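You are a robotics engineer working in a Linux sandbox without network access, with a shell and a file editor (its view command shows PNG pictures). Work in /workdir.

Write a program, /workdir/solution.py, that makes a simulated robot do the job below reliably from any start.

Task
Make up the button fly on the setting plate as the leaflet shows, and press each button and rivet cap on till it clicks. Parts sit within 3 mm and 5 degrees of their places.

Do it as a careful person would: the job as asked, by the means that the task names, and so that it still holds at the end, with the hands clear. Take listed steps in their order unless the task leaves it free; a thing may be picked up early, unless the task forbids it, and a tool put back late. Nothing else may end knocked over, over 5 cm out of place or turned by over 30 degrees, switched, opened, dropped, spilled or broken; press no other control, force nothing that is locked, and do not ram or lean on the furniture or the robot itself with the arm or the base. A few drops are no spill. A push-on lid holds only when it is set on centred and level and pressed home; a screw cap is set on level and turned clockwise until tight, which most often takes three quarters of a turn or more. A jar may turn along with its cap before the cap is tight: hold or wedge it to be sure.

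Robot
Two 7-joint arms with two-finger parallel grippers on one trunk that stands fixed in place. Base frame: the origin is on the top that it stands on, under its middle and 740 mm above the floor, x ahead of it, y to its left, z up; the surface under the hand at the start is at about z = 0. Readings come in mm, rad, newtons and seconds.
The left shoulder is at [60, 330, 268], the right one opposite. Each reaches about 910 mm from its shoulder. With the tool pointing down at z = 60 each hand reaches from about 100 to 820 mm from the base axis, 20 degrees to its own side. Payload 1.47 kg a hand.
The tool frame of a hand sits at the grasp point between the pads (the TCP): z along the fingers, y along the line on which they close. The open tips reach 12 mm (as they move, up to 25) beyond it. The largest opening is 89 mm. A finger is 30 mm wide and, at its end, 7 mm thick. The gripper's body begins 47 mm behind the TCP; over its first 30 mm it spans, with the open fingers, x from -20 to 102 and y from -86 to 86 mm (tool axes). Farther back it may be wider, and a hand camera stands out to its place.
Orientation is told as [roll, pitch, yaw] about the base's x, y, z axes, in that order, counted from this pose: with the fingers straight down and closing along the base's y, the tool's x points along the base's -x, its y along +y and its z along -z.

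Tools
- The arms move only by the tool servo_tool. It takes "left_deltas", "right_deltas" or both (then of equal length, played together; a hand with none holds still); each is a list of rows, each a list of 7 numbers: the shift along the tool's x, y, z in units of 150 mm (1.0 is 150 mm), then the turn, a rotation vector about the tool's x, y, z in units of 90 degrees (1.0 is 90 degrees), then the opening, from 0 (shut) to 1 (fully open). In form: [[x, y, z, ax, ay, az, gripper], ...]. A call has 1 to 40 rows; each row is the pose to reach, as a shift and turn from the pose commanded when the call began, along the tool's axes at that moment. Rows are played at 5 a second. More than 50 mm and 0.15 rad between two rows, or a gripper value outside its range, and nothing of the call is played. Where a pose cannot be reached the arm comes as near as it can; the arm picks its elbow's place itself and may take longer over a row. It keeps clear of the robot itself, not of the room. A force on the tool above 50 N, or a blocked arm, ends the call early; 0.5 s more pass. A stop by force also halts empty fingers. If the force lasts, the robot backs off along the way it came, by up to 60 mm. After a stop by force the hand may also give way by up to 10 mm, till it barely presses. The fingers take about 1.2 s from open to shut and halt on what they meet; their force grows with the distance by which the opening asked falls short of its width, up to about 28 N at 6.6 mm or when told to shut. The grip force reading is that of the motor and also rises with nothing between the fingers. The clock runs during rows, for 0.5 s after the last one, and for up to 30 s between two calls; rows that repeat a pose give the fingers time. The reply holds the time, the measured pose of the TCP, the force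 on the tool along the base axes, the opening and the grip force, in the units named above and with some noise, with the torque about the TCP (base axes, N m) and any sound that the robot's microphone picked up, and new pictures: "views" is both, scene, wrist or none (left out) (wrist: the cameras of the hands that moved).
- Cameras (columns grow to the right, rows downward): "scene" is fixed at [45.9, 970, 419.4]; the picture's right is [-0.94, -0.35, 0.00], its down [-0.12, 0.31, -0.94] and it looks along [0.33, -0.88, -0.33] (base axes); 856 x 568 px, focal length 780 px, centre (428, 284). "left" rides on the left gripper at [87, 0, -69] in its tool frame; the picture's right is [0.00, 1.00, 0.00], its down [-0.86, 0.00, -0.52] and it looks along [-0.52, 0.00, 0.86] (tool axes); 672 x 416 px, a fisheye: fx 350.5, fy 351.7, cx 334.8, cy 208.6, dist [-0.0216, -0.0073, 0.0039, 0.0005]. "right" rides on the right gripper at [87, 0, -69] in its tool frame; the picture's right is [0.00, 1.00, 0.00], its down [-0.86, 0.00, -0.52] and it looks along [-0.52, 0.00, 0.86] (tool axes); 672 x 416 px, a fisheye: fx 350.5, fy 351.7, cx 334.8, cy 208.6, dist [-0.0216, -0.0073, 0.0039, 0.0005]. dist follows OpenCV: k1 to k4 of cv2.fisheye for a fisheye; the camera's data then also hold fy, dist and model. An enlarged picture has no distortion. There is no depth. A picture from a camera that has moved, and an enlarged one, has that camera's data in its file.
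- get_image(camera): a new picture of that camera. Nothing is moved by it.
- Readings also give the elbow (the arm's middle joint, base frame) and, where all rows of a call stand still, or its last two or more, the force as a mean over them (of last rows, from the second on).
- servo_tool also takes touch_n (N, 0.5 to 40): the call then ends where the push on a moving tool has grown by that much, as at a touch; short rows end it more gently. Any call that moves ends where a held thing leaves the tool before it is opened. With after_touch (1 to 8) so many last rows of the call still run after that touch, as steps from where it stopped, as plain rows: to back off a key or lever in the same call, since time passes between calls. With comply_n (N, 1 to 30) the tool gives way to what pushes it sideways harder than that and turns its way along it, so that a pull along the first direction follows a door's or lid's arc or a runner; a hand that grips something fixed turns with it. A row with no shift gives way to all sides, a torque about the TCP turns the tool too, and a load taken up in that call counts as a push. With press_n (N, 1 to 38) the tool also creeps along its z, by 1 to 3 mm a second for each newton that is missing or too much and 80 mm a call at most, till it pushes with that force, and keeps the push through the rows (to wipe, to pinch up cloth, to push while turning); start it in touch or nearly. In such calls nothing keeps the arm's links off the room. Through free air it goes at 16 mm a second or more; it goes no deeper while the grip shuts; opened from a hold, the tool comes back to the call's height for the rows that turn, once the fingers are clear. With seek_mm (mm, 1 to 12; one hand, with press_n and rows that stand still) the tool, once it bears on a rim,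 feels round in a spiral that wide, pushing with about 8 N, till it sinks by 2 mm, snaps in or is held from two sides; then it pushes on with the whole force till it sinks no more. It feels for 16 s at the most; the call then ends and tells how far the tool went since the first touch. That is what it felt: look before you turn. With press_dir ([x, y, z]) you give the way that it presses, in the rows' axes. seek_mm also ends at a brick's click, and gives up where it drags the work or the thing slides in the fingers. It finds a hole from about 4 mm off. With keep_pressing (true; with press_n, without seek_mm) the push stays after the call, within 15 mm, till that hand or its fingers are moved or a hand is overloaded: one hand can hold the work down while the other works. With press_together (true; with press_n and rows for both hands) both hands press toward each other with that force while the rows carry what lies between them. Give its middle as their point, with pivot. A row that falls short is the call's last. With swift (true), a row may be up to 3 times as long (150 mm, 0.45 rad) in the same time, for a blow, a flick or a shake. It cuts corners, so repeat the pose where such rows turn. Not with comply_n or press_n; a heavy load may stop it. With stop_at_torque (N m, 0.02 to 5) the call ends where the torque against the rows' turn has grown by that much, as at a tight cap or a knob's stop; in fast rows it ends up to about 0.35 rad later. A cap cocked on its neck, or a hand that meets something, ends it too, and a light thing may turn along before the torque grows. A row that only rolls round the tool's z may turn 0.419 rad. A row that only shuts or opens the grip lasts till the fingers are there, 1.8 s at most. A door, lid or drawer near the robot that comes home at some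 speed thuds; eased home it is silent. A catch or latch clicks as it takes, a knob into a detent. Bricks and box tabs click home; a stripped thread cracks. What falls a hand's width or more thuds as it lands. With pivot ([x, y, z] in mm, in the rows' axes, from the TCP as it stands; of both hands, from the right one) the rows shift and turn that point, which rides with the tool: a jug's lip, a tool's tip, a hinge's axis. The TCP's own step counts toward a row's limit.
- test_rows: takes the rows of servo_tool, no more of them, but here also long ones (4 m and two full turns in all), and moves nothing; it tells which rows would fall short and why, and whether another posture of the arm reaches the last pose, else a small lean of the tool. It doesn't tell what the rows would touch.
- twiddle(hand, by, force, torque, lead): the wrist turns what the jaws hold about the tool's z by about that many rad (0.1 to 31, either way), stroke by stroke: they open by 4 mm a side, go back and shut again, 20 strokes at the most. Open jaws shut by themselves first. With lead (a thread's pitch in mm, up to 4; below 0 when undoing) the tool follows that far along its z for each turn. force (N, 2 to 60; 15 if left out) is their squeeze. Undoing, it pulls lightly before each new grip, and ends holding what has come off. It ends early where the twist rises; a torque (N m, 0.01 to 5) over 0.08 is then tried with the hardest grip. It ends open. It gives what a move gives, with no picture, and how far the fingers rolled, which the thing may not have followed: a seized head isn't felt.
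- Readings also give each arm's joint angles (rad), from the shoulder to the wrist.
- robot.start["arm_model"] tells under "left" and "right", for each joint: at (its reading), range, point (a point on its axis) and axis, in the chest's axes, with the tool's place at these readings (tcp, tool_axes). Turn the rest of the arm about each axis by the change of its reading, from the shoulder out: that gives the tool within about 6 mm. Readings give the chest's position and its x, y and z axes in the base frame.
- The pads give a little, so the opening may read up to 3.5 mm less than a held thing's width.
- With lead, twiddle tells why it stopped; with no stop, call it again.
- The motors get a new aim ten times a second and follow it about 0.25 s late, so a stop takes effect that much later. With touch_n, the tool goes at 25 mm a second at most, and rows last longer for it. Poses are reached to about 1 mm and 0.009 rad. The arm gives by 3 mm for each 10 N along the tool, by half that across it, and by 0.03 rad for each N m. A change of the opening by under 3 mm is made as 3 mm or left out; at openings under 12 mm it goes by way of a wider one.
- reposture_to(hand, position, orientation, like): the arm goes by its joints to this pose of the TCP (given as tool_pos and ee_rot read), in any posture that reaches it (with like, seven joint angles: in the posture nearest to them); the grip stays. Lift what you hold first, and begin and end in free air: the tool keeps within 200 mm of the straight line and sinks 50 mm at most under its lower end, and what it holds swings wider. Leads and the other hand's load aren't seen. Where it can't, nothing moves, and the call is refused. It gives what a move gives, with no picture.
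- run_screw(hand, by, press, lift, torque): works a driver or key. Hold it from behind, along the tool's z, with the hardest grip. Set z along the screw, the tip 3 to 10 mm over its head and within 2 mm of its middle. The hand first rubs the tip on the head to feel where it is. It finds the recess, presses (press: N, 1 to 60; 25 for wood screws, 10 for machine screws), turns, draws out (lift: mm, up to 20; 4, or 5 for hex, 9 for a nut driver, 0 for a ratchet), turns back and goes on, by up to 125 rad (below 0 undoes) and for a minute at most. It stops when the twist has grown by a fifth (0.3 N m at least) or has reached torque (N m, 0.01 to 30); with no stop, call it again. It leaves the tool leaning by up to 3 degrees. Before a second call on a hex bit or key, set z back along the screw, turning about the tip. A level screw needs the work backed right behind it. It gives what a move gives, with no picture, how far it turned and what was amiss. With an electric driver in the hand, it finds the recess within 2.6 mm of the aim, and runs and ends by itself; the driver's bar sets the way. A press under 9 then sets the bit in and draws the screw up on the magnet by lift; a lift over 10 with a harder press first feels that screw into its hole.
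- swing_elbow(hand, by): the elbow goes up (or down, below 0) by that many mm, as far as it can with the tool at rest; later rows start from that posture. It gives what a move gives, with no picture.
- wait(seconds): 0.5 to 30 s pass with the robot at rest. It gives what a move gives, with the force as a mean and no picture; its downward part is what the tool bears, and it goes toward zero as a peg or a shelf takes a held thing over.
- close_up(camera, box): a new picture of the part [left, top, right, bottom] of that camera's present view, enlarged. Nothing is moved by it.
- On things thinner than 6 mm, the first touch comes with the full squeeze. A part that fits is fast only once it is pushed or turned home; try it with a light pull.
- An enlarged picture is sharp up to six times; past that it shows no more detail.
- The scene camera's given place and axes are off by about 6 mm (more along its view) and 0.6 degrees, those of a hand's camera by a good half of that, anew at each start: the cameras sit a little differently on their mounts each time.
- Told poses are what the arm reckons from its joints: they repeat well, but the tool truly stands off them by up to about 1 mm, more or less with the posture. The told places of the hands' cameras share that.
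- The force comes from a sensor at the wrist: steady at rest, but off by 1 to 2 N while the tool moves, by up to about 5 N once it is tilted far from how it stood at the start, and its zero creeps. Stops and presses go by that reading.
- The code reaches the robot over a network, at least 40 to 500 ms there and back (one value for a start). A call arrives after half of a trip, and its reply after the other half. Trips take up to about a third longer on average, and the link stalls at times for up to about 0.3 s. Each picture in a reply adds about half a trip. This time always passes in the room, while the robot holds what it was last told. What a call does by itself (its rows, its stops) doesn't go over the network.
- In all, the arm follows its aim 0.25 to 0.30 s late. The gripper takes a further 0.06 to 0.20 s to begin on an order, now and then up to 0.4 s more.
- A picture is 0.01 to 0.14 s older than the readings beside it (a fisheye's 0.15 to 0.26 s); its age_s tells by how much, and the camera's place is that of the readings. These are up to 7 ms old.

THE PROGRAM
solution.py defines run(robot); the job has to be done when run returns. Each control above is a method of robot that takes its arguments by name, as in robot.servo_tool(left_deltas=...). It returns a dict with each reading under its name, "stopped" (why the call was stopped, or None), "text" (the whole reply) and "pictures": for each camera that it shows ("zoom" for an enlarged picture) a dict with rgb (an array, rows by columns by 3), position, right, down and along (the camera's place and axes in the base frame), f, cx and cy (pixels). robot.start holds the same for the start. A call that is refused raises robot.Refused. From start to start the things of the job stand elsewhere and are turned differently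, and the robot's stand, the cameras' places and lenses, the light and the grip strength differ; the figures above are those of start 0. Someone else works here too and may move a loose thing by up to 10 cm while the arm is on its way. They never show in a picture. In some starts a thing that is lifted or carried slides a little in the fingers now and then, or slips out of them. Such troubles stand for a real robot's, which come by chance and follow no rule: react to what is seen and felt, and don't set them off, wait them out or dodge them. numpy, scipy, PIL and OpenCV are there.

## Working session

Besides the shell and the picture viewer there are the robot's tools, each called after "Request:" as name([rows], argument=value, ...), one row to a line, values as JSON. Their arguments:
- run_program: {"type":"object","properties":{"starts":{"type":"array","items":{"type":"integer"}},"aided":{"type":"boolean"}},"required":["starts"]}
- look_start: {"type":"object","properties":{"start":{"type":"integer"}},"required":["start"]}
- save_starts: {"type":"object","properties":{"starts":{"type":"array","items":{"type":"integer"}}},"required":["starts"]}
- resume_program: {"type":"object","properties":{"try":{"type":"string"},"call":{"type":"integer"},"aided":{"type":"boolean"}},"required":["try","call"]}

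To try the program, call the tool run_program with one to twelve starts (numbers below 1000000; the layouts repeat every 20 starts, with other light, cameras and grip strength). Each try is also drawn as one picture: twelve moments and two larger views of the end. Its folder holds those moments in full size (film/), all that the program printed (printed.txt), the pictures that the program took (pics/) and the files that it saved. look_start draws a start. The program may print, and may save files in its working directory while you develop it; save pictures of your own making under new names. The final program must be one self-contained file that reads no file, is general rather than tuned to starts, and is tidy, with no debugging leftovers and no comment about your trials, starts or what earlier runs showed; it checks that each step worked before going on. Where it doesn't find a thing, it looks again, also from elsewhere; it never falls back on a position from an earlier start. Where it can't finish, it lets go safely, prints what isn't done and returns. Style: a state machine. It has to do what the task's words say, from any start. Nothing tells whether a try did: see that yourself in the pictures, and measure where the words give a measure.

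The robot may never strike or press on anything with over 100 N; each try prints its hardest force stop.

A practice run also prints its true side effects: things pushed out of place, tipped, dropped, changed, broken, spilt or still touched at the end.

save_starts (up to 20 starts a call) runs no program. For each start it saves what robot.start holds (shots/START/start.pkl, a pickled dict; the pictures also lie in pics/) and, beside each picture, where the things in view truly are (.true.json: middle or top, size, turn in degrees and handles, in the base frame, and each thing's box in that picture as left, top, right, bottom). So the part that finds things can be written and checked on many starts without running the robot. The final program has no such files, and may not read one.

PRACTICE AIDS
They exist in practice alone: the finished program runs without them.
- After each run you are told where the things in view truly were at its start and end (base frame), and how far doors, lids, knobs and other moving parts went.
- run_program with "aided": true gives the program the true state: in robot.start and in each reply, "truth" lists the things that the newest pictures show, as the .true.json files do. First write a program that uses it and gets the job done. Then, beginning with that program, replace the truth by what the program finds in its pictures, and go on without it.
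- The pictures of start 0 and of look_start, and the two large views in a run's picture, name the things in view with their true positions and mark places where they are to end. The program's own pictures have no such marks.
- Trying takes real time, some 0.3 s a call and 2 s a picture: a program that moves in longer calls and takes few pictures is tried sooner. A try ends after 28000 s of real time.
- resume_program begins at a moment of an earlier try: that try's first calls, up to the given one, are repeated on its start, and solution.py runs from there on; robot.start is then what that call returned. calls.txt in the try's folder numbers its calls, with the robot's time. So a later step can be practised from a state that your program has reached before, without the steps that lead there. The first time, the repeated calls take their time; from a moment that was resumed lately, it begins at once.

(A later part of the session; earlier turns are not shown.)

```bash
cd /workdir/dev; cat src/20_vision.py
```

```text
# --------------------------------------------------------------------------------------------
# Seeing
# --------------------------------------------------------------------------------------------

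def pixels_of(lens, rays):
    """Where rays in a camera's own axes (right, down, along) show in its picture."""
    if lens.get("model") == "fisheye":
        off_axis = length(rays[..., :2]) + 1e-9
        angle = np.arctan2(off_axis, rays[..., 2])
        scale = angle * np.polyval(np.append(1, lens["dist"])[::-1], angle ** 2) / off_axis
    else:
        scale = 1 / np.maximum(rays[..., 2], 1e-3)
    focal = (lens["f"], lens.get("fy") or lens["f"])
    return rays[..., :2] * scale[..., None] * focal + (lens["cx"], lens["cy"])


class View:
    """A picture, the camera's pose, and the solids that may hide things in it.

    Colours are kept as logarithms (brightness, red over green, green over blue), so that
    differences between them do not depend on the light.
    """

    def __init__(self, picture, camera, screens):
        self.lens = {key: picture.get(key) for key in ("model", "dist", "f", "fy", "cx", "cy")}
        self.camera, self.eye, self.screens = camera, camera[:3, 3], screens
        red, green, blue = np.log(np.asarray(picture["rgb"], np.float32) + 14).transpose(2, 0, 1)
        self.colours = np.dstack([(red + green + blue) / 3, red - green, green - blue])

    def pixels(self, points):
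        return pixels_of(self.lens, apply(inverse(self.camera), points))

    def grain(self, point):
        """The size of a pixel at this point."""
        return length(point - self.eye) / self.lens["f"]

    def at_height(self, point, height):
        """Where the line of sight to a point passes this height."""
        return point + (self.eye - point) * (height - point[2]) / (self.eye - point)[2]

    def frames(self, points, margin=2):
        """Whether the points fall in the picture, short of a fisheye's dark corners."""
        pixels = self.pixels(points)
        size = np.array(self.colours.shape[1::-1])
        return (((pixels >= margin) & (pixels < size - margin)).all(axis=-1)
                & (unit(points - self.eye) @ self.camera[:3, 2] > 0.55))

    def sees(self, points, margin=2):
        return self.frames(points, margin) & ~self.screens.hide(self.eye, points)

    def sample(self, points, blur):
        """The colours at a two-dimensional array of points, blurred by so many pixels."""
        pixels = self.pixels(points).astype(np.float32)
        size = np.array(self.colours.shape[1::-1])
        low = np.clip(pixels.min(axis=(0, 1)) - 3 * blur - 1, 0, size - 2).astype(int)
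        high = np.clip(pixels.max(axis=(0, 1)) + 3 * blur + 2, low + 2, size).astype(int)
        crop = cv2.GaussianBlur(self.colours[low[1]:high[1], low[0]:high[0]], (0, 0), blur)
        return cv2.remap(crop, pixels - low.astype(np.float32), None, cv2.INTER_LINEAR,
                         borderMode=cv2.BORDER_REPLICATE)

    def erase(self, points, margin):
        """Paint over the thing that these points span with the colour of its surroundings."""
        outside = np.ones(self.colours.shape[:2], np.uint8)
        cv2.fillConvexPoly(outside, cv2.convexHull(np.int32(self.pixels(points) + 0.5)), 0)
        apart = cv2.distanceTransform(outside, cv2.DIST_L2, 3) * self.grain(points[0])
        self.colours[apart < margin] = np.median(self.colours[abs(apart - margin - 5) < 5], axis=0)

    def edge_field(self, points):
        """On a square grid of points: how clear an edge is (0 to 1) and, as the complex
        number's angle, twice the angle at which it runs."""
        middle = points.mean(axis=(0, 1))
        stride = length(points[1, 0] - points[0, 0]) / self.grain(middle)
        first, second = np.gradient(self.sample(points, max(0.6, stride / 2)), axis=(0, 1))
        energy = (first ** 2 + second ** 2).sum(axis=2) + (0.03 * min(1, stride)) ** 2
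        return (-((first + 1j * second) ** 2).sum(axis=2) / energy).astype(np.complex64)

    def edge_gaps(self, points, normals, window):
        """How far along its normal each point is from an edge nearby that runs the same way,
        and how sure that is."""
        grain = self.grain(points.mean(axis=0))
        blur = max(0.7, 0.07 / grain, window / grain / 6)
        step = blur * grain * 0.7
        offsets = spread(3 * window + 2 * step, step)
        lines = points[:, None] + offsets[:, None] * normals[:, None]
        aside = 1.5 * step * unit(np.cross(normals, points - self.eye))[:, None]
        left, right = np.split(self.sample(np.vstack([lines + aside, lines - aside]), blur), 2)
        colours = (left + right) / 2
        slope = length(colours[:, 2:] - colours[:, :-2])
        before, here, after = slope[:, :-2], slope[:, 1:-1], slope[:, 2:]
        bend = np.minimum(before - 2 * here + after, -1e-6)
        gaps = offsets[2:-2] + step * np.clip((before - after) / (2 * bend), -1, 1)
        askew = length(left - right)[:, 2:-2] / (here + 1e-6)
        peaks = (here > before) & (here >= after)
        near = np.exp(-0.5 * (gaps / window) ** 2 - 2 * askew ** 2) * peaks
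        votes = (near * here) ** 2
        gap = (votes * gaps).sum(axis=1) / (votes.sum(axis=1) + 1e-12)
        faint = 0.012 + 2 * np.quantile(slope, 0.25)
        return gap, (near * here ** 2 / (here ** 2 + min(faint, 0.04) ** 2)).max(axis=1)


class Match:
    """A fitted pose, the share of the outline found in the last view, and the weight of all
    the outline that was found less that of the outline that was missed."""

    def __init__(self, shape, pose, share, evidence):
        self.shape, self.pose, self.share, self.evidence = shape, pose, share, evidence
        self.middle = apply(pose, shape.middle)


def fit(shape, pose, views, slack, capture, axes=np.eye(3), slips=()):
    """Draw a shape's outline onto the edges in the views, from up to `capture` mm away.

    slack: how far the pose may be off along and about each of the axes;
    slips: how each earlier view shows it shifted against the last one, which gives the pose.
    """
    errors = np.append(np.zeros(6), slips)
    prior = np.diag(np.append(slack, np.ones(len(errors) - 6)) ** -2.0)
    for window in np.append(np.geomspace(capture, 0.2, 7), [0.2] * 3):
        pivot = apply(pose, shape.middle)
        matrix, vector, evidence = prior.copy(), -prior @ errors, 0.0
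        for k, view in enumerate(views):
            own = slice(6 + 3 * k, 9 + 3 * k)
            offset = np.zeros(3) if k == len(views) - 1 else errors[own]
            points, tangents, weights = shape.outline(pose, view.eye)
            seen = view.sees(points + offset)
            if seen.sum() < 6:
                share = 0.0
                continue
            points, weights = points[seen], weights[seen]
            normals = unit(np.cross(points - view.eye, tangents[seen]))
            width = max(window, view.grain(pivot))
            gaps, trust = view.edge_gaps(points + offset, normals, width)
            rows = np.zeros((len(points), len(errors)))
            rows[:, :3], rows[:, 3:6] = normals @ axes, np.cross(points - pivot, normals) @ axes
            if k < len(views) - 1:
                rows[:, own] = normals
            weighted = rows.T * (weights * trust / width ** 2)
            matrix += weighted @ rows
            vector += weighted @ gaps
            share = weights @ trust / weights.sum()
            evidence += weights @ (trust - 0.4) / len(views)
        change = np.linalg.solve(matrix, vector)
        errors += change
        pose = nudged(pose, axes @ change[:3], axes @ change[3:6], pivot)
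    return Match(shape, pose, share, evidence)


def stoutest(matches):
    return max(matches, key=lambda match: match.evidence)


def fit_among(shape, poses, view, slack, capture, axes=np.eye(3)):
    """The best of the fits that begin at these poses."""
    return stoutest(fit(shape, pose, [view], slack, capture, axes) for pose in poses)


def clarity(shape, pose, view):
    """How much of a small part's silhouette shows as an edge; what is hidden counts as poor."""
    points, tangents, weights = shape.outline(pose, view.eye)
    points, tangents = points[weights == 1], tangents[weights == 1]
    _, trust = view.edge_gaps(points, unit(np.cross(points - view.eye, tangents)), 0.45)
    return np.where(view.sees(points), trust, 0.4).mean()


def directions(count):
    """So many directions spread evenly over the sphere."""
    z, angle = np.linspace(1, -1, count), np.arange(count) * np.pi * (3 - np.sqrt(5))
    radius = np.sqrt(1 - z ** 2)
    return np.stack([radius * np.cos(angle), radius * np.sin(angle), z], axis=1)


def guess_turned(shape, axes, point, views, level):
    """The likeliest poses of a small part near a point, resting on a surface at this level,
    each with the slips of the earlier views."""
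    step, span = 0.5, 26
    ticks = spread(span * step + 12, step)
    fields = []
    for view in views:
        plane = along(unit(view.eye - point))[:3, :2]
        field = view.edge_field(point + grid(ticks, ticks)[..., :2] @ plane.T)
        windows = np.lib.stride_tricks.sliding_window_view(field, (2 * span + 1,) * 2)
        fields.append((view.eye, plane, windows))
    around, guesses = grid(spread(8, step), spread(8, step)), []
    leeway = (length(grid(spread(2, step), spread(2, step))) < 2.1).astype(np.uint8)
    for axis in axes:
        pose = shift(point) @ along(axis) @ shift(-shape.middle)
        offsets, scores = around + UP * (level - lowest(pose, shape.cloud)), []
        for eye, plane, windows in fields:
            points, tangents, weights = shape.outline(pose, eye)
            cells = np.rint((points - point) @ plane / step).astype(int) + len(windows) // 2
            kernel = (unit(tangents @ plane) @ (1, -1j)) ** 2 * weights / np.sqrt(weights.sum())
            match = np.tensordot(kernel.astype(np.complex64), windows[tuple(cells.T)], 1).real
            places = np.clip(np.rint(offsets @ plane / step).astype(int), -span, span) + span
            scores.append(match[places[..., 0], places[..., 1]])
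        total = scores.pop() + sum(cv2.dilate(score, leeway) for score in scores)
        best = offsets[total == total.max()][0]
        near = length(offsets - best) < 2.1
        slips = [offsets[near][score[near].argmax()] - best for score in scores]
        guesses.append((total.max(), shift(best) @ pose, slips))
    unlike = []
    for _, pose, slips in sorted(guesses, key=lambda guess: -guess[0]):
        if all(pose[:3, 2] @ other[:3, 2] < 0.93 for other, _ in unlike):
            unlike.append((pose, slips))
    return unlike[:5]


def guess_holed(shape, point, half, view):
    """The level pose, at the point's height, in which a flat thing's holes show best."""
    step = 0.7
    points = point + grid(spread(half, step), spread(half, step))
    field = view.edge_field(points)
    spokes = grid(spread(12, step), spread(12, step)) @ (1, 1j, 0)
    ring = sum(np.exp(-((abs(spokes) - radius) / step) ** 2) for radius in shape.radii[0])
    kernel = (-np.exp(2j * np.angle(spokes)) * ring / ring.sum()).astype(np.complex64)
    match = cv2.filter2D(field.real, -1, kernel.real) + cv2.filter2D(field.imag, -1, kernel.imag)
    peaks = match == cv2.dilate(match, np.ones((15, 15)))
    centres = points[peaks][np.argsort(-match[peaks])[:12]]
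    poses = (shift(centres)[:, None, None] @ turn("z", full_turn(360))[:, None]
             @ shift(-shape.holes)).reshape(-1, 4, 4)
    cells = np.rint((apply(poses, shape.holes) - points[0, 0])[..., :2] / step).astype(int)
    cells = np.clip(cells, 0, len(points) - 1)
    lenient = match + cv2.dilate(match, np.ones((7, 7)))
    return poses[lenient[cells[..., 0], cells[..., 1]].sum(axis=1).argmax()]


def clearest(shape, poses, view):
    """Of these poses of a large thing, the one in which its outline shows best."""
    points, normals = shape.points[shape.rim], np.cross(shape.tangents[shape.rim], UP)
    inside, outside = (view.sample(apply(poses, points + way * normals), 1) for way in (-1.5, 1.5))
    contrast = np.minimum(length(inside - outside), 0.25) * view.frames(apply(poses, points))
    return poses[contrast.sum(axis=1).argmax()]


def line_kernel(angle, size):
    kernel = np.zeros((size, size), np.uint8)
    reach = np.rint(size // 2 * np.array([np.cos(angle), np.sin(angle)])).astype(int)
    return cv2.line(kernel, (size // 2 - reach).tolist(), (size // 2 + reach).tolist(), 1)


def find_spots(view, points):
    """Small compact marks on a 1 mm grid of points, as (strength, point)."""
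    colours = view.sample(points, 0.9)
    kernels = [line_kernel(angle, 31) for angle in full_turn(12) / 2]
    standing_out = np.zeros_like(colours)
    for signed in (colours, -colours):
        ground = np.max([cv2.morphologyEx(signed, cv2.MORPH_OPEN, k) for k in kernels], axis=0)
        standing_out += signed - ground
    strength = cv2.GaussianBlur(length(standing_out), (0, 0), 3)
    strength -= cv2.GaussianBlur(np.minimum(strength, 2 * np.median(strength)), (0, 0), 15)
    peaks = (strength == cv2.dilate(strength, np.ones((15, 15)))) & (strength > 0.05)
    return list(zip(strength[peaks], points[peaks]))


def metal_at(view, point):
    """What a small part at this point is made of, by its colour against its surroundings."""
    offsets = grid(spread(24, 0.5), spread(24, 0.5))
    colours = view.sample(point + offsets, 1.5)
    colours -= np.median(colours[length(offsets) > 14], axis=0)
    _, red, yellow = colours[length(offsets) < 8].T
    if np.mean((yellow > 0.5) & (yellow > 1.8 * red)) > 0.25:
        return "brass"
    return "copper" if np.mean((red > 0.4) & (red > yellow)) > 0.06 else "steel"


def find_swatches(view, points, shape):
    """The middles of the areas, on a 1 mm grid, that have the denim's or the patch's colour."""
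    usual = np.median(view.colours[::4, ::4], axis=(0, 1))
    light, red, yellow = (view.sample(points, 1.5) - usual).transpose(2, 0, 1)
    if shape is DENIM:
        mask = (yellow < -0.3) & (light < -0.3)
    else:
        mask = (red > 0.28) & (red > 0.7 * yellow)
    mask = cv2.morphologyEx(mask.astype(np.uint8), cv2.MORPH_CLOSE, np.ones((9, 9)))
    mask = cv2.morphologyEx(mask, cv2.MORPH_OPEN, np.ones((19, 19)))
    count, labels = cv2.connectedComponents(mask)
    return [points[labels == label].mean(axis=0) for label in range(1, count)]
```

```bash
cd /workdir/dev; cat src/30_bench.py src/40_arm.py
```

```text
# --------------------------------------------------------------------------------------------
# What stands where
# --------------------------------------------------------------------------------------------

class Block:
    """A box between two corners of a frame, with its upright edges rounded."""

    def __init__(self, frame, low, high, rounding=0.0):
        low, high = np.array(low, float), np.array(high, float)
        self.to_own = inverse(frame @ shift((low + high) / 2))
        self.half, self.rounding = (high - low) / 2, rounding

    def distance(self, points):
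        beyond = abs(apply(self.to_own, points)) - self.half
        x, y, z = beyond[..., 0] + self.rounding, beyond[..., 1] + self.rounding, beyond[..., 2]
        return self._joined(self._joined(x, y) - self.rounding, z)

    @staticmethod
    def _joined(a, b):
        return np.where((a > 0) & (b > 0), np.sqrt(a * a + b * b), np.maximum(a, b))

    def hides(self, eye, points):
        start = apply(self.to_own, points)
        way = apply(self.to_own, eye) - start + 1e-9
        first, second = (-self.half - start) / way, (self.half - start) / way
        enter = np.minimum(first, second).max(axis=-1)
        leave = np.maximum(first, second).min(axis=-1)
        crossed = (enter < leave) & (leave > 0) & (enter < 1)
        if not self.rounding or not crossed.any():
            return crossed
        nearest = -(start * way)[..., :2].sum(axis=-1) / (way ** 2)[..., :2].sum(axis=-1)
        nearest = np.clip(nearest, np.maximum(enter, 0), np.minimum(leave, 1))
        return crossed & (self.distance(points + nearest[..., None] * (eye - points)) < 0.01)


def pillar(frame, radius, bottom, top):
    return Block(frame, (-radius, -radius, bottom), (radius, radius, top), radius)


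class Solids:
    def __init__(self, blocks):
        self.blocks = list(blocks)

    def distance(self, points):
        return functools.reduce(np.minimum, (block.distance(points) for block in self.blocks))

    def hide(self, eye, points):
        points = points + 1.5 * unit(eye - points)
        return np.any([block.hides(eye, points) for block in self.blocks], axis=0)

    def near(self, point, reach):
        return Solids(block for block in self.blocks if block.distance(point) < reach)


class Part:
    """A thing of the job: its pose, and the views that this rests on."""

    def __init__(self, shape, pose, views=()):
        self.shape, self.pose, self.views = shape, pose, list(views)

    @property
    def middle(self):
        return apply(self.pose, self.shape.middle)

    def blocks(self):
        if self.shape is DENIM:
            return [Block(self.pose, (-21, -175, -4), (21, 21, 0)),
                    Block(self.pose, (-112, -21, -4), (21, 21, 0))]
        if self.shape in SMALL:
            return [pillar(self.pose, piece[:, 1].max(), piece[0, 0], piece[-1, 0])
                    for piece in self.shape.pieces]
        prop = 150 * UP * (self.shape is LEAFLET)
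        return [Block(self.pose, self.shape.low - prop, self.shape.high)]


# The wooden rests on which the denim and the patch are laid out, as x and y spans under them.
RESTS = {DENIM: [(-25, 25, -92, -84), (-25, 25, -3, 5), (-109, -59, -8, 0)],
         PATCH: [(-18, -11, -24, 24), (11, 18, -24, 24)]}
REST_TOPS = {DENIM: MAT.thickness + 14, PATCH: MAT.thickness + 12}
FAR = 2000.0


class Bench:
    """The table, the robot's stand, and everything that has been found on the table."""

    def __init__(self, shoulders):
        base = np.eye(4)
        self.stand = [pillar(base, 20, 0, FAR), pillar(base, 48, 0, 60),
                      Block(base, (-110, -32, 45), (88, 32, 105))]
        for x, y, z in shoulders:
            self.stand += [pillar(shift((x, y, 0)), 66, 0, 14), pillar(shift((x, y, 0)), 48, 0, z)]
        self.fixed = self.stand + [Block(base, (-FAR, -FAR, -FAR), (FAR, FAR, 0))]
        # The arms keep within these bounds, where the room's walls may stand.
        self.bounds = [Block(base, (-FAR, -FAR, 0), (FAR, shoulders[:, 1].min() - 160, FAR)),
                       Block(base, (670, -FAR, 0), (FAR, FAR, FAR))]
        self.plate = self.mat = self.leaflet = None
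        self.rests, self.loose, self.fitted = [], [], []
        self.homes = {}  # where the denim and the patch were first found

    def furniture(self):
        found = [thing for thing in (self.plate, self.mat, self.leaflet) if thing]
        return self.fixed + self.rests + [block for thing in found for block in thing.blocks()]

    def blocks(self, without=None):
        parts = [part for part in self.loose + self.fitted if part is not without]
        return self.furniture() + self.bounds + [b for part in parts for b in part.blocks()]

    def supports(self, without=None):
        """All that a small part can lie on or be hidden by."""
        flat = [part for part in self.loose + self.fitted
                if part.shape in FLATS and part is not without]
        return Solids(self.furniture() + [block for part in flat for block in part.blocks()])

    def level_at(self, points, without=None):
        """The height of the surface at these points."""
        heights = np.arange(0, 30.5, 0.5)
        column = np.asarray(points)[..., None, :] * (1, 1, 0) + (heights[:, None] - 0.25) * UP
        level = Solids(b for b in self.supports(without).blocks if abs(b.to_own[2, 2]) > 0.9)
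        return ((level.distance(column) < 0) * heights).max(axis=-1)

    def hit(self, view, point):
        """Where a small part would be that shows at this point."""
        line = view.at_height(point, np.arange(36, 4, -1)[:, None])
        return line[(self.supports().distance(line - 5.5 * UP) < 0).argmax()]

    def add(self, part):
        self.loose.append(part)
        shape = part.shape
        if shape in RESTS and shape not in self.homes:
            self.homes[shape] = part.pose
            self.rests += [Block(part.pose, (x0, y0, -20), (x1, y1, -shape.thickness))
                           for x0, x1, y0, y1 in RESTS[shape]]


# --------------------------------------------------------------------------------------------
# The arms
# --------------------------------------------------------------------------------------------

FULL_OPENING = 89.0
FINGER_HALF = 15.0
FINGER_THICKNESS = 7.0
TOUCH = 2.0


def finger_reach(opening):
    """How far the fingertips stand out beyond the TCP; they swing on 55 mm links."""
    return np.sqrt(55.0 ** 2 - (opening / 2 - 8.5) ** 2) - 30.0


TIP_FACE = shift((FINGER_HALF, 0, finger_reach(0) - 1.25)) @ turn("y", np.pi / 2)  # as it shows


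def finger_points(shut, opening):
    """Points, in the tool frame, on the space that the fingertips sweep between two openings."""
    outline = [(x, 0) for x in np.linspace(-FINGER_HALF, FINGER_HALF, 11)]
    outline += itertools.product((-FINGER_HALF, 0, FINGER_HALF), (2, 4.5, 7, 10, 15))
    faces = [(shut / 2, shut), ((shut + opening) / 4 + FINGER_THICKNESS / 2, shut),
             (opening / 2 + FINGER_THICKNESS, opening)]
    return np.array([(x, side * y, finger_reach(width) - back)
                     for x, back in outline for y, width in faces for side in (-1, 1)])


def hand_balls(opening):
    """Centres and radii, in the tool frame, of balls that cover the hand above its fingertips."""
    tip, gap = finger_reach(opening), opening / 2
    half = [(8, gap + 7, tip - 25, 8), (-8, gap + 7, tip - 25, 8), (8, gap + 9, tip - 41, 9),
            (-8, gap + 9, tip - 41, 9), (0, gap + 22, tip - 62, 19), (0, 30, -75, 26),
            (0, 16, -108, 39), (-47, 9, -95, 10), (-47, 9, -108, 10), (-47, 9, -121, 10),
            (0, 42, -170, 14)]
    balls = np.array([(x, side * y, z, r) for x, y, z, r in half for side in (-1, 1)]
                     + [(93, 0, -87, 23), (65, 0, -110, 16)])
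    return balls[:, :3], balls[:, 3]


def hand_screens(pose, opening):
    """The blocks with which the hand hides things from its own camera."""
    tip, gap = finger_reach(opening), opening / 2 - 0.25
    sizes = [(FINGER_HALF + 0.4, 8, 0.4), (FINGER_HALF + 1, 15, -16), (22, 50, -46)]
    return [Block(pose @ turn("z", side), (-x, gap, -200), (x, gap + thickness, tip + end))
            for x, thickness, end in sizes for side in (0, np.pi)]


class Chain:
    """An arm's joints and links. It solves for postures with the elbow upright."""

    RADII = np.array([54, 52, 50, 52, 54, 54, 48, 50, 46, 38, 44, 44, 46, 42, 41])
    ELBOW, WRIST = 4, 12  # the first ball of the forearm, and of the wrist

    def __init__(self, model, chest):
        self.at, self.limits = np.array(model["at"]), np.array(model["range"])
        self.points = apply(chest, model["point"])
        self.axes = unit(np.array(model["axis"]) @ chest[:3, :3].T)
        self.tool = shift(model["tcp"])
        self.tool[:3, :3] = np.array(model["tool_axes"]).T
        self.tool = chest @ self.tool
        self.shoulder = self.points[1]

    def forward(self, joints):
        """For rows of joint angles: the tool's poses, and a point and the axis of each joint."""
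        carried = np.tile(np.eye(4), (len(joints), 1, 1))
        points, axes = [], []
        for angles, point, axis in zip((joints - self.at).T, self.points, self.axes):
            points.append(carried[:, :3, :3] @ point + carried[:, :3, 3])
            axes.append(carried[:, :3, :3] @ axis)
            frame = shift(point) @ along(axis)
            carried = carried @ frame @ turn("z", angles) @ inverse(frame)
        return carried @ self.tool, np.stack(points, axis=1), np.stack(axes, axis=1)

    def solve(self, goals):
        """Joint angles for these tool poses, and whether each is within the arm's range."""
        way = goals[:, :3, 3] - 150 * goals[:, :3, 2] - self.shoulder
        joints = np.tile([0, 0.2, 0, 2.1, 0, 0.85, 0], (len(goals), 1))
        joints[:, 0] = np.arctan2(way[:, 1], way[:, 0]) * np.sign(self.axes[0, 2])
        used = [0, 1, 3, 4, 5]
        for _ in range(16):
            tools, points, axes = self.forward(joints)
            tcp, pointing = tools[:, None, :3, 3], tools[:, None, :3, 2]
            rates = np.concatenate([np.cross(axes, tcp - points) / 300, np.cross(axes, pointing)],
                                   axis=2)[:, used]
            error = np.hstack([(goals - tools)[:, :3, 3] / 300, (goals - tools)[:, :3, 2]])
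            change = np.linalg.solve(rates @ rates.transpose(0, 2, 1) + 1e-3 * np.eye(5),
                                     rates @ error[..., None])[..., 0]
            joints[:, used] += change / np.maximum(1, 2.5 * abs(change).max(axis=1))[:, None]
        wanted = (tools[:, :3, :2] * goals[:, :3, :1]).sum(axis=1)
        roll_sense = np.sign(self.axes[6] @ self.tool[:3, 2])
        joints[:, 6] = np.arctan2(wanted[:, 1], wanted[:, 0]) * roll_sense
        within = (joints > self.limits[:, 0] + 0.14) & (joints < self.limits[:, 1] - 0.14)
        return joints, within.all(axis=1) & (length(error) < 0.004) & (joints[:, 3] > 0.7)

    def balls(self, joints):
        """The tool's poses, and the centres of balls (RADII) that cover the links."""
        tools, points, axes = self.forward(joints)
        shoulder, top, elbow, wrist, flange = (points[:, k] for k in (1, 2, 3, 4, 6))
        out = axes * np.sign(self.shoulder[1])  # the housings bulge to the side
        upper, tool = unit(top - shoulder), tools[:, :3, 2]
        fore = axes[:, 4] * np.sign((axes[:, 4] * (wrist - elbow)).sum(axis=1))[:, None]
        return tools, np.stack([
            shoulder, shoulder - 75 * out[:, 1], shoulder + 90 * upper - 65 * out[:, 1],
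            shoulder + 180 * upper, elbow, elbow + 80 * out[:, 3],
            wrist - 250 * fore + 65 * out[:, 3], wrist - 180 * fore,
            wrist - 120 * fore + 20 * out[:, 5], wrist - 60 * fore + 65 * out[:, 5],
            wrist + 60 * out[:, 5], wrist, flange - 105 * tool, flange - 50 * tool, flange], axis=1)

    def blocks(self, joints):
        return [pillar(shift(centre), radius, -radius, radius)
                for centre, radius in zip(self.balls(joints[None])[1][0], self.RADII)]


def told_camera(picture):
    pose = shift(picture["position"])
    axes = np.array([picture["right"], picture["down"], picture["along"]]).T
    pose[:3, :3] = Rotation.from_matrix(axes).as_matrix()
    return pose


class Arm:
    """One arm: its readings, its moves and its camera.

    `aim` is the best guess of the pose last commanded, from which rows are counted.
    `bias` carries the arm's own readings into the frame that both arms share.
    """

    def __init__(self, robot, side):
        self.robot, self.side = robot, side
        chest = shift(robot.start["chest position"])
        chest[:3, :3] = np.array(robot.start["chest axes"]).T
        self.chain = Chain(robot.start["arm_model"][side], chest)
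        self.bias, self.load = np.zeros(3), np.zeros((0, 3))
        self.clicked = self.parked = False
        self._read(robot.start)
        self.aim, self.opening = self.pose, min(self.width, FULL_OPENING)
        self.lens = robot.start["pictures"][side]
        self.mount = self.told_mount = inverse(self.pose) @ told_camera(self.lens)

    def _read(self, reply):
        def reading(name):
            return np.array(reply[f"{self.side}_{name}"], float)

        self.pose = shift(reading("tool_pos") + self.bias)
        self.pose[:3, :3] = Rotation.from_euler("xyz", reading("ee_rot")).as_matrix() @ DOWN[:3, :3]
        self.joints, self.force = reading("joint angles"), reading("contact_force")
        self.width = float(reading("width"))
        sounds = " ".join(line for line in reply["text"].splitlines() if "heard" in line)
        self.clicked = self.clicked or "snap" in sounds or "click" in sounds

    def correct(self, offset):
        """Shift the frame in which this arm's readings are taken."""
        self.bias = self.bias + offset
        self.pose, self.aim = shift(offset) @ self.pose, shift(offset) @ self.aim

    def _call(self, control, **arguments):
        try:
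            return getattr(self.robot, control)(**arguments)
        except self.robot.Refused as refusal:
            raise NoWay(f"{control} was refused: {refusal}") from refusal

    def move(self, *legs, opening=None, hold=0, touch=None, trim=0.3):
        """Go straight through the legs, each (pose, mm a row). Tells whether a touch ended it.

        trim: the share of this move's miss that the next one makes up for; 0 for a hand under load.
        """
        self.opening = self.opening if opening is None else opening
        poses, start = [], self.aim
        for goal, step in legs:
            way, rotation = (goal - start)[:3, 3], rotation_between(start, goal)
            count = int(np.ceil(max(length(way) / step, length(rotation) / 0.1, 1)))
            poses += [nudged(start, way * k / count, rotation * k / count, start[:3, 3])
                      for k in range(1, count + 1)]
            start = goal
        rows = [np.r_[relative[:3, 3] / 150, rotation_between(np.eye(4), relative) / (np.pi / 2),
                      self.opening / FULL_OPENING].tolist()
                for relative in inverse(self.aim) @ np.array(poses + [start] * hold or [start])]
        reply = self._call("servo_tool", **{f"{self.side}_deltas": rows},
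                           **({"touch_n": touch} if touch else {}))
        self._read(reply)
        stopped = reply["stopped"] or ""
        miss = (self.pose - start)[:3, 3]
        if stopped or (length(miss) > 4 and trim):
            self.aim = self.pose
            if touch and "as much as was asked" in stopped:
                return True
            raise Setback(stopped or f"the {self.side} hand fell short")
        twist = rotation_between(start, self.pose)
        self.aim = nudged(start, trim * miss, trim * twist, start[:3, 3])
        return False

    def descend(self, pose, halts, step, end):
        """Come down on a pose till something is touched, halting at these heights to steer."""
        for height in halts:
            if self.move((raised(pose, height), 3), touch=TOUCH, trim=0.7):
                return
        self.move((raised(pose, halts[-1] - step), 1), (raised(pose, end), step), touch=TOUCH)

    def swing(self, goal, joints):
        """Go by the joints to this pose, in the posture given."""
        angles = Rotation.from_matrix((goal @ DOWN)[:3, :3]).as_euler("xyz")
        self.parked = False
        reply = self._call("reposture_to", hand=self.side, like=joints.tolist(),
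                           position=(goal[:3, 3] - self.bias).tolist(), orientation=angles.tolist())
        self._read(reply)
        self.aim = goal
        if reply["stopped"] or length((self.pose - goal)[:3, 3]) > 5:
            self.aim = self.pose
            raise Setback(reply["stopped"] or f"the {self.side} arm fell short")

    def rest(self):
        """Let the arm come to rest, and read it again."""
        self._read(self._call("wait", seconds=0.5))

    def shot(self, points=None, margin=0.0):
        """A picture, whole or enlarged round the points, with the tool's pose as it was read."""
        if points is None:
            picture = self._call("get_image", camera=self.side)["pictures"][self.side]
        else:
            rays = apply(inverse(self.pose @ self.mount), np.reshape(points, (-1, 3)))
            pixels = pixels_of(self.lens, rays)
            pad = 1.1 * margin * self.lens["f"] / length(rays).min()
            size = np.array(self.lens["rgb"].shape[1::-1])
            span = np.clip(np.ptp(pixels, axis=0) + 2 * pad, 112, size)
            corner = np.clip((pixels.min(axis=0) + pixels.max(axis=0) - span) / 2, 0, size - span)
            box = np.r_[corner, corner + span].astype(int).tolist()
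            picture = self._call("close_up", camera=self.side, box=box)["pictures"]["zoom"]
        tool = told_camera(picture) @ inverse(self.told_mount)  # finer than the angles read
        tool[:3, 3] = self.pose[:3, 3] - self.bias
        self.pose = shift(self.bias) @ tool
        return picture, tool, self.joints, self.width

    def view(self, shot, screens):
        picture, tool, joints, width = shot
        tool = shift(self.bias) @ tool
        return View(picture, tool @ self.mount,
                    Solids(screens + hand_screens(tool, width) + self.chain.blocks(joints)))
```

```bash
cd /workdir/dev; cat src/60_find.py
```

```text
# --------------------------------------------------------------------------------------------
# Finding things
# --------------------------------------------------------------------------------------------

LEVEL = (30, 30, 0.02, 1e-4, 1e-4, 0.2)  # slack of a thing known to lie level at its height
SLIDING = (3, 3, 0.02, 1e-4, 1e-4, 1e-4)
FREE = (5, 5, 5, 0.3, 0.3, 0.3)
# How clearly a part must show: where it is expected, near there, and at first sight.
FAINT, FAIR, PLAIN = 0.42, 0.62, 0.68
SHRINKAGE = 0.008  # a dark part looks this much smaller, and so farther off, than it is


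class Finder:
    """Looks for the things on the table and keeps the bench up to date."""

    def __init__(self, bench, planner):
        self.bench, self.planner = bench, planner
        self.searches = 0

    def look(self, arm, points=None, margin=0.0, without=None):
        return arm.view(arm.shot(points, margin), self.bench.supports(without).blocks)

    def _known(self):
        """The small parts that are known and that lie open to view."""
        return ([part for part in self.bench.loose if part.shape in SMALL]
                + [part for part in self.bench.fitted if part.shape in (BUTTON, CAP)])

    def look_past(self, arm, points=None, margin=0.0, without=None):
        """A view with all other known small parts painted over, lest they draw a fit to them."""
        view = self.look(arm, points, margin, without)
        for part in self._known():
            if part is not without and view.sees(part.middle):
                pose = fit(part.shape, part.pose, [view], SLIDING, 1.5).pose
                view.erase(apply(pose, part.shape.cloud), 4.5 * view.grain(part.middle))
                view.screens.blocks += Part(part.shape, pose).blocks()
        return view

    def find_plate(self, arm, shot):
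        """Find the plate and the mat under it in a picture from high up."""
        view = arm.view(shot, self.bench.fixed)
        below = view.eye + view.camera[:3, 2] * (PLATE_TOP - view.eye[2]) / view.camera[2, 2] / 2
        below[2] = PLATE_TOP
        plate = fit(PLATE, guess_holed(PLATE, below, 300, view), [view], LEVEL, 2)
        pose = plate.pose @ shift(PLATE.middle - PLATE.thickness * UP)
        for axis in np.eye(3)[[0, 1, 0]]:
            pose = clearest(MAT, pose @ shift(np.outer(spread(90, 1), axis)), view)
        mat = fit(MAT, pose, [view], LEVEL, 1.5)
        if min(plate.share, mat.share) < 0.35:
            return False
        self.bench.plate = self.bench.plate or Part(PLATE, plate.pose)
        self.bench.mat = Part(MAT, mat.pose)
        return True

    def find_leaflet(self):
        """Find the leaflet's stand, which leans back behind the mat."""
        edge = self.bench.mat.pose @ shift((MAT.high[0], 0, 2 - MAT.thickness))
        slope = turn("y", -LEAFLET_SLOPE)
        sideways = shift(grid([0], spread(120, 1))[0])
        forward = shift(grid(spread(10, 1), 0)) @ turn("z", spread(5, 0.5) * DEGREE)
        for slant in (28, 36, 20):
            view = self.look(self.planner.look_at(apply(edge, (30, 0, 0)), 500, slant * DEGREE,
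                                                  lambda eyes, _: eyes[:, 0] / 2))
            matches = []
            for pose in edge @ shift(grid((25, 45, 65, 85), 0)[:, 0]):
                for moves in (sideways, forward.reshape(-1, 4, 4)) * 2:
                    pose = clearest(LEAFLET, pose @ moves @ slope, view) @ inverse(slope)
                matches.append(fit(LEAFLET, pose @ slope, [view], LEVEL, 1.5))
            if stoutest(matches).share > FAINT:
                self.bench.leaflet = Part(LEAFLET, stoutest(matches).pose)
                return
        raise Setback("the leaflet is not to be seen")

    def _sight_fingertips(self, arm):
        """The camera's ray to the end of the shut fingers; it is zero if they don't show well."""
        view = View(arm.shot(apply(arm.pose @ TIP_FACE, FINGERTIPS.middle), 26)[0], arm.told_mount,
                    Solids([]))
        poses = TIP_FACE @ shift(grid(spread(18, 0.5), spread(14, 0.5)).reshape(-1, 3))
        match = fit(FINGERTIPS, clearest(FINGERTIPS, poses, view), [view],
                    (9, 9, 9, 0.01, 0.01, 0.01), 1.5)
        return unit(apply(inverse(view.camera), match.pose[:3, 3])) * (match.share > FAIR)

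    def calibrate(self, arm, sets_frame):
        """Find how the camera sits on the hand: from the fingertips, which hover over the plate,
        and from views of the plate's rings all round."""
        plate, sightings, tip_ray = self.bench.plate, [], self._sight_fingertips(arm)
        rings = apply(plate.pose, PLATE.holes)
        middle = (rings.min(axis=0) + rings.max(axis=0)) / 2
        rolls = np.linspace(2.3, -2.3, 5) * np.sign(arm.joints[6])
        for roll, distance, aside in zip(rolls, (220, 330, 220, 330, 220), (0, -110, 0, 90, 0)):
            self.planner.look_at(middle + aside * plate.pose[:3, 1], distance, 15 * DEGREE,
                                 lambda _, joints: 3 * abs(joints[:, 6] - roll), [arm])
            shot = arm.shot(rings, 22)
            view = arm.view(shot, [])
            match = fit(PLATE, guess_holed(PLATE, middle, 120, view), [view], FREE, 1.5)
            if match.share > 0.6 and length(apply(match.pose, PLATE.holes) - rings).max() < 30:
                seen = view.sees(apply(match.pose, PLATE.holes))
                rays = apply(inverse(view.camera) @ match.pose, PLATE.holes[seen])
                sightings.append((shift(arm.bias) @ shot[1], PLATE.holes[seen], unit(rays)))
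        if len(sightings) < 4:
            raise Setback(f"the {arm.side} camera does not make out the plate's rings")

        def poses(errors):
            return (nudged(arm.told_mount, errors[:3], errors[3:6] / 200, arm.told_mount[:3, 3]),
                    nudged(plate.pose, np.append(errors[6:8], 0), UP * errors[8] / 200, middle))

        def misses(errors):
            mount, pose = poses(errors)
            return np.concatenate(
                [np.cross(apply(inverse(tool @ mount) @ pose, holes), rays).ravel()
                 for tool, holes, rays in sightings]
                + [3 * np.cross(apply(inverse(mount), TIP_FACE[:3, 3]), tip_ray), errors[:6] / 30])

        solution = least_squares(misses, np.zeros(9), loss="soft_l1", f_scale=0.3)
        arm.mount, pose = poses(solution.x)
        if sets_frame:
            plate.pose = pose
        else:
            arm.correct(-np.append(solution.x[6:8], 0))

    def _merit(self, match):
        """A small part's evidence, with a premium for standing upright on something."""
        supports = self.bench.supports()
        sunk = max(0, -supports.distance(apply(match.pose, match.shape.cloud)).min() - 1.5)
        level = self.bench.level_at(match.pose[:3, 3] + 1.5 * circle(4))
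        standing = tilt_of(match.pose) < 6 * DEGREE and abs(match.pose[2, 3] - level).min() < 2
        return match.evidence + 5 * standing - 3 * sunk

    def identify(self, point, views, metal, axis=UP):
        """The small part that best explains what shows at this point of the last view, where one
        with this axis is expected. The match's share is how clearly it shows."""
        self._trim_mat(point, views[-1])
        levels = np.unique(self.bench.level_at(point + grid(spread(24, 8), spread(24, 8))))
        places = [(views[-1].at_height(point, level + 5), level) for level in levels]
        places = [(place, level) for place, level in places
                  if level in self.bench.level_at(place + 6 * circle(8))] or places
        best = max((fit(shape, pose, views, (3, 3, 0.5, 0.2, 0.2, 0.2), 0.6, slips=slips)
                    for shape in SMALL if shape.metal == metal for place, level in places
                    for axes in ([UP, axis], directions(250))
                    for pose, slips in guess_turned(shape, axes, place, views, level)),
                   key=self._merit)
        best = self._rested(best, views[-1])
        best.share = clarity(best.shape, best.pose, views[-1])
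        rings = apply(self.bench.plate.pose, PLATE.holes)
        if best.shape in PINS and length(rings - best.pose[:3, 3]).min() < 10:
            best.share = clarity(SHAFTS[best.shape], best.pose, views[-1])  # a recess mimics a head
        return best

    def _rested(self, match, view):
        """Slide a part along the line of sight till it rests on the surface under it."""
        shape, pose, tilt = match.shape, match.pose, tilt_of(match.pose)
        cloud, middle = apply(pose, shape.cloud), apply(pose, shape.middle)
        foot = cloud[cloud[:, 2].argmin()]
        if min(tilt, np.pi - tilt) < 5 * DEGREE:
            foot = middle
            pose = shift(middle) @ along(UP * np.sign(1 - tilt)) @ shift(-shape.middle)
        rises = self.bench.level_at(foot + 2 * circle(4)) - lowest(pose, shape.cloud)
        rise, sight = rises[abs(rises).argmin()], view.eye - middle
        if abs(rise) > 3:
            return match
        return fit(shape, shift(sight * rise / sight[2]) @ pose, [view], SLIDING, 0.4)

    def identify_flat(self, part, view):
        """The pose of the denim or the patch that best explains what shows round its place: level
        on what is under it, unless another fits clearly better. At first sight, from too far off
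        to tell its height, it is taken to lie on its rests."""
        shape, known = part.shape, part.shape in self.bench.homes
        places = [view.at_height(part.middle, height) for height in (12, 25, 35)]
        guesses = [guess_holed(shape, place, shape.radius + 15, view) for place in places]
        if shape is PATCH:  # the denim's eyelets may pass for its holes
            guesses += list(shift(places[1]) @ turn("z", full_turn(18) / 2))
        free = fit_among(shape, guesses, view, FREE, 3)
        pose = shift(free.middle) @ turn("z", yaw_of(free.pose)) @ shift(-shape.middle)
        even = fit(shape, pose, [view], FREE[:3] + LEVEL[3:], 1.5)
        inside = apply(pose, shape.points + 3 * np.cross(UP, shape.tangents))
        level = self.bench.level_at(inside, part).max() if known else REST_TOPS[shape]
        resting = view.at_height(even.middle, level + shape.thickness) - even.middle
        aslant = tilt_of(free.pose) > 3 * DEGREE and free.evidence > 1.4 * even.evidence
        if known and (aslant or resting[2] < -2):
            pose = shift(SHRINKAGE * (view.eye - free.middle)) @ free.pose
        else:
            pose = fit(shape, shift(resting) @ even.pose, [view], LEVEL, 3).pose
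        return Match(shape, pose, free.share, free.evidence)

    def refit(self, part, view, least=FAINT):
        """Bring the part's pose up to date with a new view. Tells whether it shows there."""
        sights = [unit(old.eye - part.middle) @ unit(view.eye - part.middle) for old in part.views]
        views = [part.views[np.argmin(sights)], view] if part.views else [view]
        if part.shape in SMALL:
            match = self.identify(part.middle, views, part.shape.metal, part.pose[:3, 2])
            if length(match.middle - part.middle) > 4:  # if it was moved, the older view is void
                least, fresh = FAIR, self.identify(match.middle, [view], part.shape.metal)
                if fresh.evidence > match.evidence + 5:
                    match, views, least = fresh, [view], PLAIN
        else:
            match = self.identify_flat(part, view)
        if match.share > least:
            part.shape, part.pose, part.views = match.shape, match.pose, views
        return match.share > least

    def _trim_mat(self, point, view):
        """Where the mat's edge is close by, take its place from the same view as the part's."""
        mat = self.bench.mat
        beyond = (abs(apply(inverse(mat.pose), point)) - MAT.high)[:2]
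        for k in np.flatnonzero((abs(beyond) < 28) & (beyond.max() < 28)):
            poses = mat.pose @ shift(np.outer(spread(6, 1.5), np.eye(3)[k]))
            match = fit_among(MAT, poses, view, 1e-4 + np.eye(6)[k], 0.7, mat.pose[:3, :3])
            mat.pose = match.pose if match.share > 0.38 else mat.pose

    def look_anew(self, part, views):
        """A view of a part from a side other than in these views."""
        point, radius = part.middle, part.shape.radius

        def penalty(eyes, _):
            angles = (length(unit(eyes - point) - unit(view.eye - point)) for view in views)
            return sum(12 * np.maximum(0, 0.55 - angle) for angle in angles)

        arm = self.planner.look_at(point, 180 + radius, 27 * DEGREE, penalty)
        return self.look_past(arm, point, radius + 14, without=part)

    def study(self, part, least=FAINT):
        """Look at a part from another side. Tells whether it shows there."""
        return self.refit(part, self.look_anew(part, part.views[-1:]), least)

    def recess_in(self, view, seat):
        """A pin's seat as this view shows it by the plate's rings, or None if they don't show."""
        offsets = np.vstack([np.zeros(3), 1.2 * circle(6), 2.3 * circle(12)])
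        match = fit_among(PLATE, shift(offsets) @ self.bench.plate.pose, view, SLIDING, 0.5)
        return match.pose @ seat.place if match.share > 0.5 else None

    @staticmethod
    def held_in(view, arm, shape, in_hand):
        """How a part sits between the pads, along which it may have slid; a flat one may sag."""
        sag, capture = (0.01, 0.5) if shape in SMALL else (0.2, 1.5)
        match = fit_among(shape, arm.pose @ shift(grid(spread(5, 1), 0)[:, 0]) @ in_hand, view,
                          (1, 0.3, 0.05, 0.01, sag, 0.02), capture, arm.pose[:3, :3])
        return inverse(arm.pose) @ match.pose if match.share > FAINT else in_hand

    def is_seated(self, view, seat):
        """Whether a part shows in its seat, or None if the seat is covered up.
        A pin must not stand cocked on the recess's rim."""
        shape = seat.shape
        if shape not in PINS:
            pose = self.bench.plate.pose @ seat.place
            match = fit_among(shape, (pose, raised(pose, 5)), view, (3, 3, 5, 0.1, 0.1, 0.03), 3)
            misses = length(apply(match.pose, shape.holes) - apply(pose, shape.holes))
            return bool(match.share > 0.45 and misses.max() < 3.5)
        pose, cock = self.recess_in(view, seat), np.arcsin(RECESS / 2 / shape.radius)
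        if pose is None:
            return None
        cocked = pose @ turn("z", full_turn(8)) @ shift((1.3, 0, RECESS / 2)) @ turn("y", -cock)
        seated, *rivals = (fit(SHAFTS[shape], guess, [view], (0.2, 0.2, *SLIDING[2:]), 0.4)
                           for guess in (pose, *cocked))
        return bool(seated.share > max(0.4, *(rival.share - 0.03 for rival in rivals))
                    and length((seated.pose - pose)[:3, 3]) < 0.8)

    def inspect(self, arm, seats, part=None):
        """Whether each seat is filled, as this arm sees it or else at a second look."""
        places = [Part(seat.shape, self.bench.plate.pose @ seat.place) for seat in seats]
        views = [self.look(arm, apply(place.pose, place.shape.cloud), 10, part) for place in places]
        return [self.is_seated(view, seat)
                or self.is_seated(self.look_anew(part or seat.part or place, [view]), seat)
                for seat, place, view in zip(seats, places, views)]

    def _scan(self, arm, near, wanted):
        """Add the new parts in a picture to the bench: those wanted, and those near a point, where
        they may be in the fingers' way. Gives the view and the doubtful parts."""
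        bench, wide = self.bench, self.look_past(arm)
        ticks = spread(wide.eye[2] + 30, 1)
        points = apply(shift(wide.eye * (1, 1, 0)) @ turn("z", yaw_of(bench.mat.pose)),
                       grid(ticks, ticks, 10))
        for shape in FLATS:
            for point in (bench.hit(wide, point) for point in find_swatches(wide, points, shape)):
                if shape in wanted() and wide.sees(point + 8 * UP, margin=12):
                    part = Part(shape, shift(point - shape.middle))
                    view = self.look(arm, point, shape.radius + 20)
                    shows = self.refit(part, view, FAINT if shape is DENIM else FAIR)
                    if shows and view.sees(apply(part.pose, shape.holes)).mean() > 0.7:
                        bench.add(part)
        close_ups, doubtful, rings = [], [], apply(bench.plate.pose, PLATE.holes)
        for point in self._new_spots(wide, points):
            beside = length((point - near)[:2]) < 45 < length(rings - point).min()
            if not beside and (len(doubtful) > 5 or not set(SMALL) & set(wanted())):
                continue
            shown = [view for view in close_ups if view.frames(point, 16 / view.grain(point))]
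            view = shown[0] if shown else self.look_past(arm, point, 30)
            close_ups.append(view)
            match = self.identify(point, [view], metal_at(view, point))
            part = Part(match.shape, match.pose, [view])
            if match.share < PLAIN:
                doubtful.append((match.share, part))
            elif (beside or part.shape in wanted()) and self._is_new(part):
                bench.add(part)
        return wide, doubtful

    def _new_spots(self, view, points):
        """The spots in a view that no known part explains, likeliest first. Those on patterned
        things come last, and count only once a part can have been dropped there."""
        bench, spots, known = self.bench, [], [part.middle for part in self._known()]
        flats = [part for part in bench.loose + bench.fitted if part.shape in FLATS]
        patterned = Solids(bench.rests + [block for part in flats + [
            bench.leaflet, Part(DENIM, bench.plate.pose)] for block in part.blocks()])
        for strength, point in find_spots(view, points):
            if not view.frames(point, 12) or length((point - view.eye)[:2]) > view.eye[2]:
                continue
            point = bench.hit(view, point)
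            if patterned.distance(point) < 6.5:
                strength *= 0.3 * (self.searches > 1)
            if (strength and view.sees(point) and point[0] > 0
                    and Solids(bench.bounds + bench.stand).distance(point) > 6.5
                    and all(length(np.cross(point - k, unit(view.eye - k))) > 9 for k in known)):
                spots.append((strength, point))
        return [point for _, point in sorted(spots, key=lambda spot: -spot[0])]

    def _is_new(self, part):
        """Whether a small part is none of those that are known."""
        rivals = self.bench.loose + [old for old in self.bench.fitted if old.shape is part.shape]
        return all(length(part.middle - old.middle) > 8 for old in rivals if old.shape in SMALL)

    def search(self, near, wanted):
        """Look over the table, beginning near a point, till no shape is `wanted()` any more."""
        left_end = apply(self.bench.mat.pose, MAT.corners)[:, 1].max()
        cells = grid(np.arange(50, 600, 20), np.arange(-410, left_end, 20), 12).reshape(-1, 3)
        cells = cells[~self.bench.supports().hide(cells + FAR * UP, cells + 20 * UP)]
        cells[:, 2] = self.bench.level_at(cells) + 5
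        untried, target, doubtful = np.ones(len(cells), bool), np.append(near[:2], 25), []
        slant = (6, 20, 12)[self.searches % 3] * DEGREE
        self.searches += 1
        for count in range(1, 15):
            if not wanted() or not untried.any():
                return
            with contextlib.suppress(NoWay):
                wide, more = self._scan(self.planner.look_at(target, 300, slant), near, wanted)
                too_far = length((cells - wide.eye)[:, :2]) > 0.8 * wide.eye[2]
                unseen = too_far | ~wide.sees(cells, 20)
                cells, untried, doubtful = cells[unseen], untried[unseen], doubtful + more
            untried &= length(cells - target) > 70
            if count % 4 == 0 or not untried.any():
                self._settle(doubtful, wanted)
            if untried.any():
                gains = (length(cells[:, None] - cells) < 130).sum(axis=1) * untried
                target = cells[(gains / (150 + length(cells - near)) ** 2).argmax()]

    def _settle(self, doubtful, wanted):
        """Take a closer look at the likeliest of the doubtful parts, and drop them all."""
        doubtful.sort(key=lambda doubt: -doubt[0])
        likeliest = (part for share, part in doubtful if share > FAINT and self._is_new(part)
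                     and part.shape.metal in [shape.metal for shape in SMALL if shape in wanted()])
        for part in itertools.islice(likeliest, 4):
            with contextlib.suppress(NoWay):
                if self.study(part, FAIR) and part.shape in wanted() and self._is_new(part):
                    self.bench.add(part)
        doubtful.clear()
```

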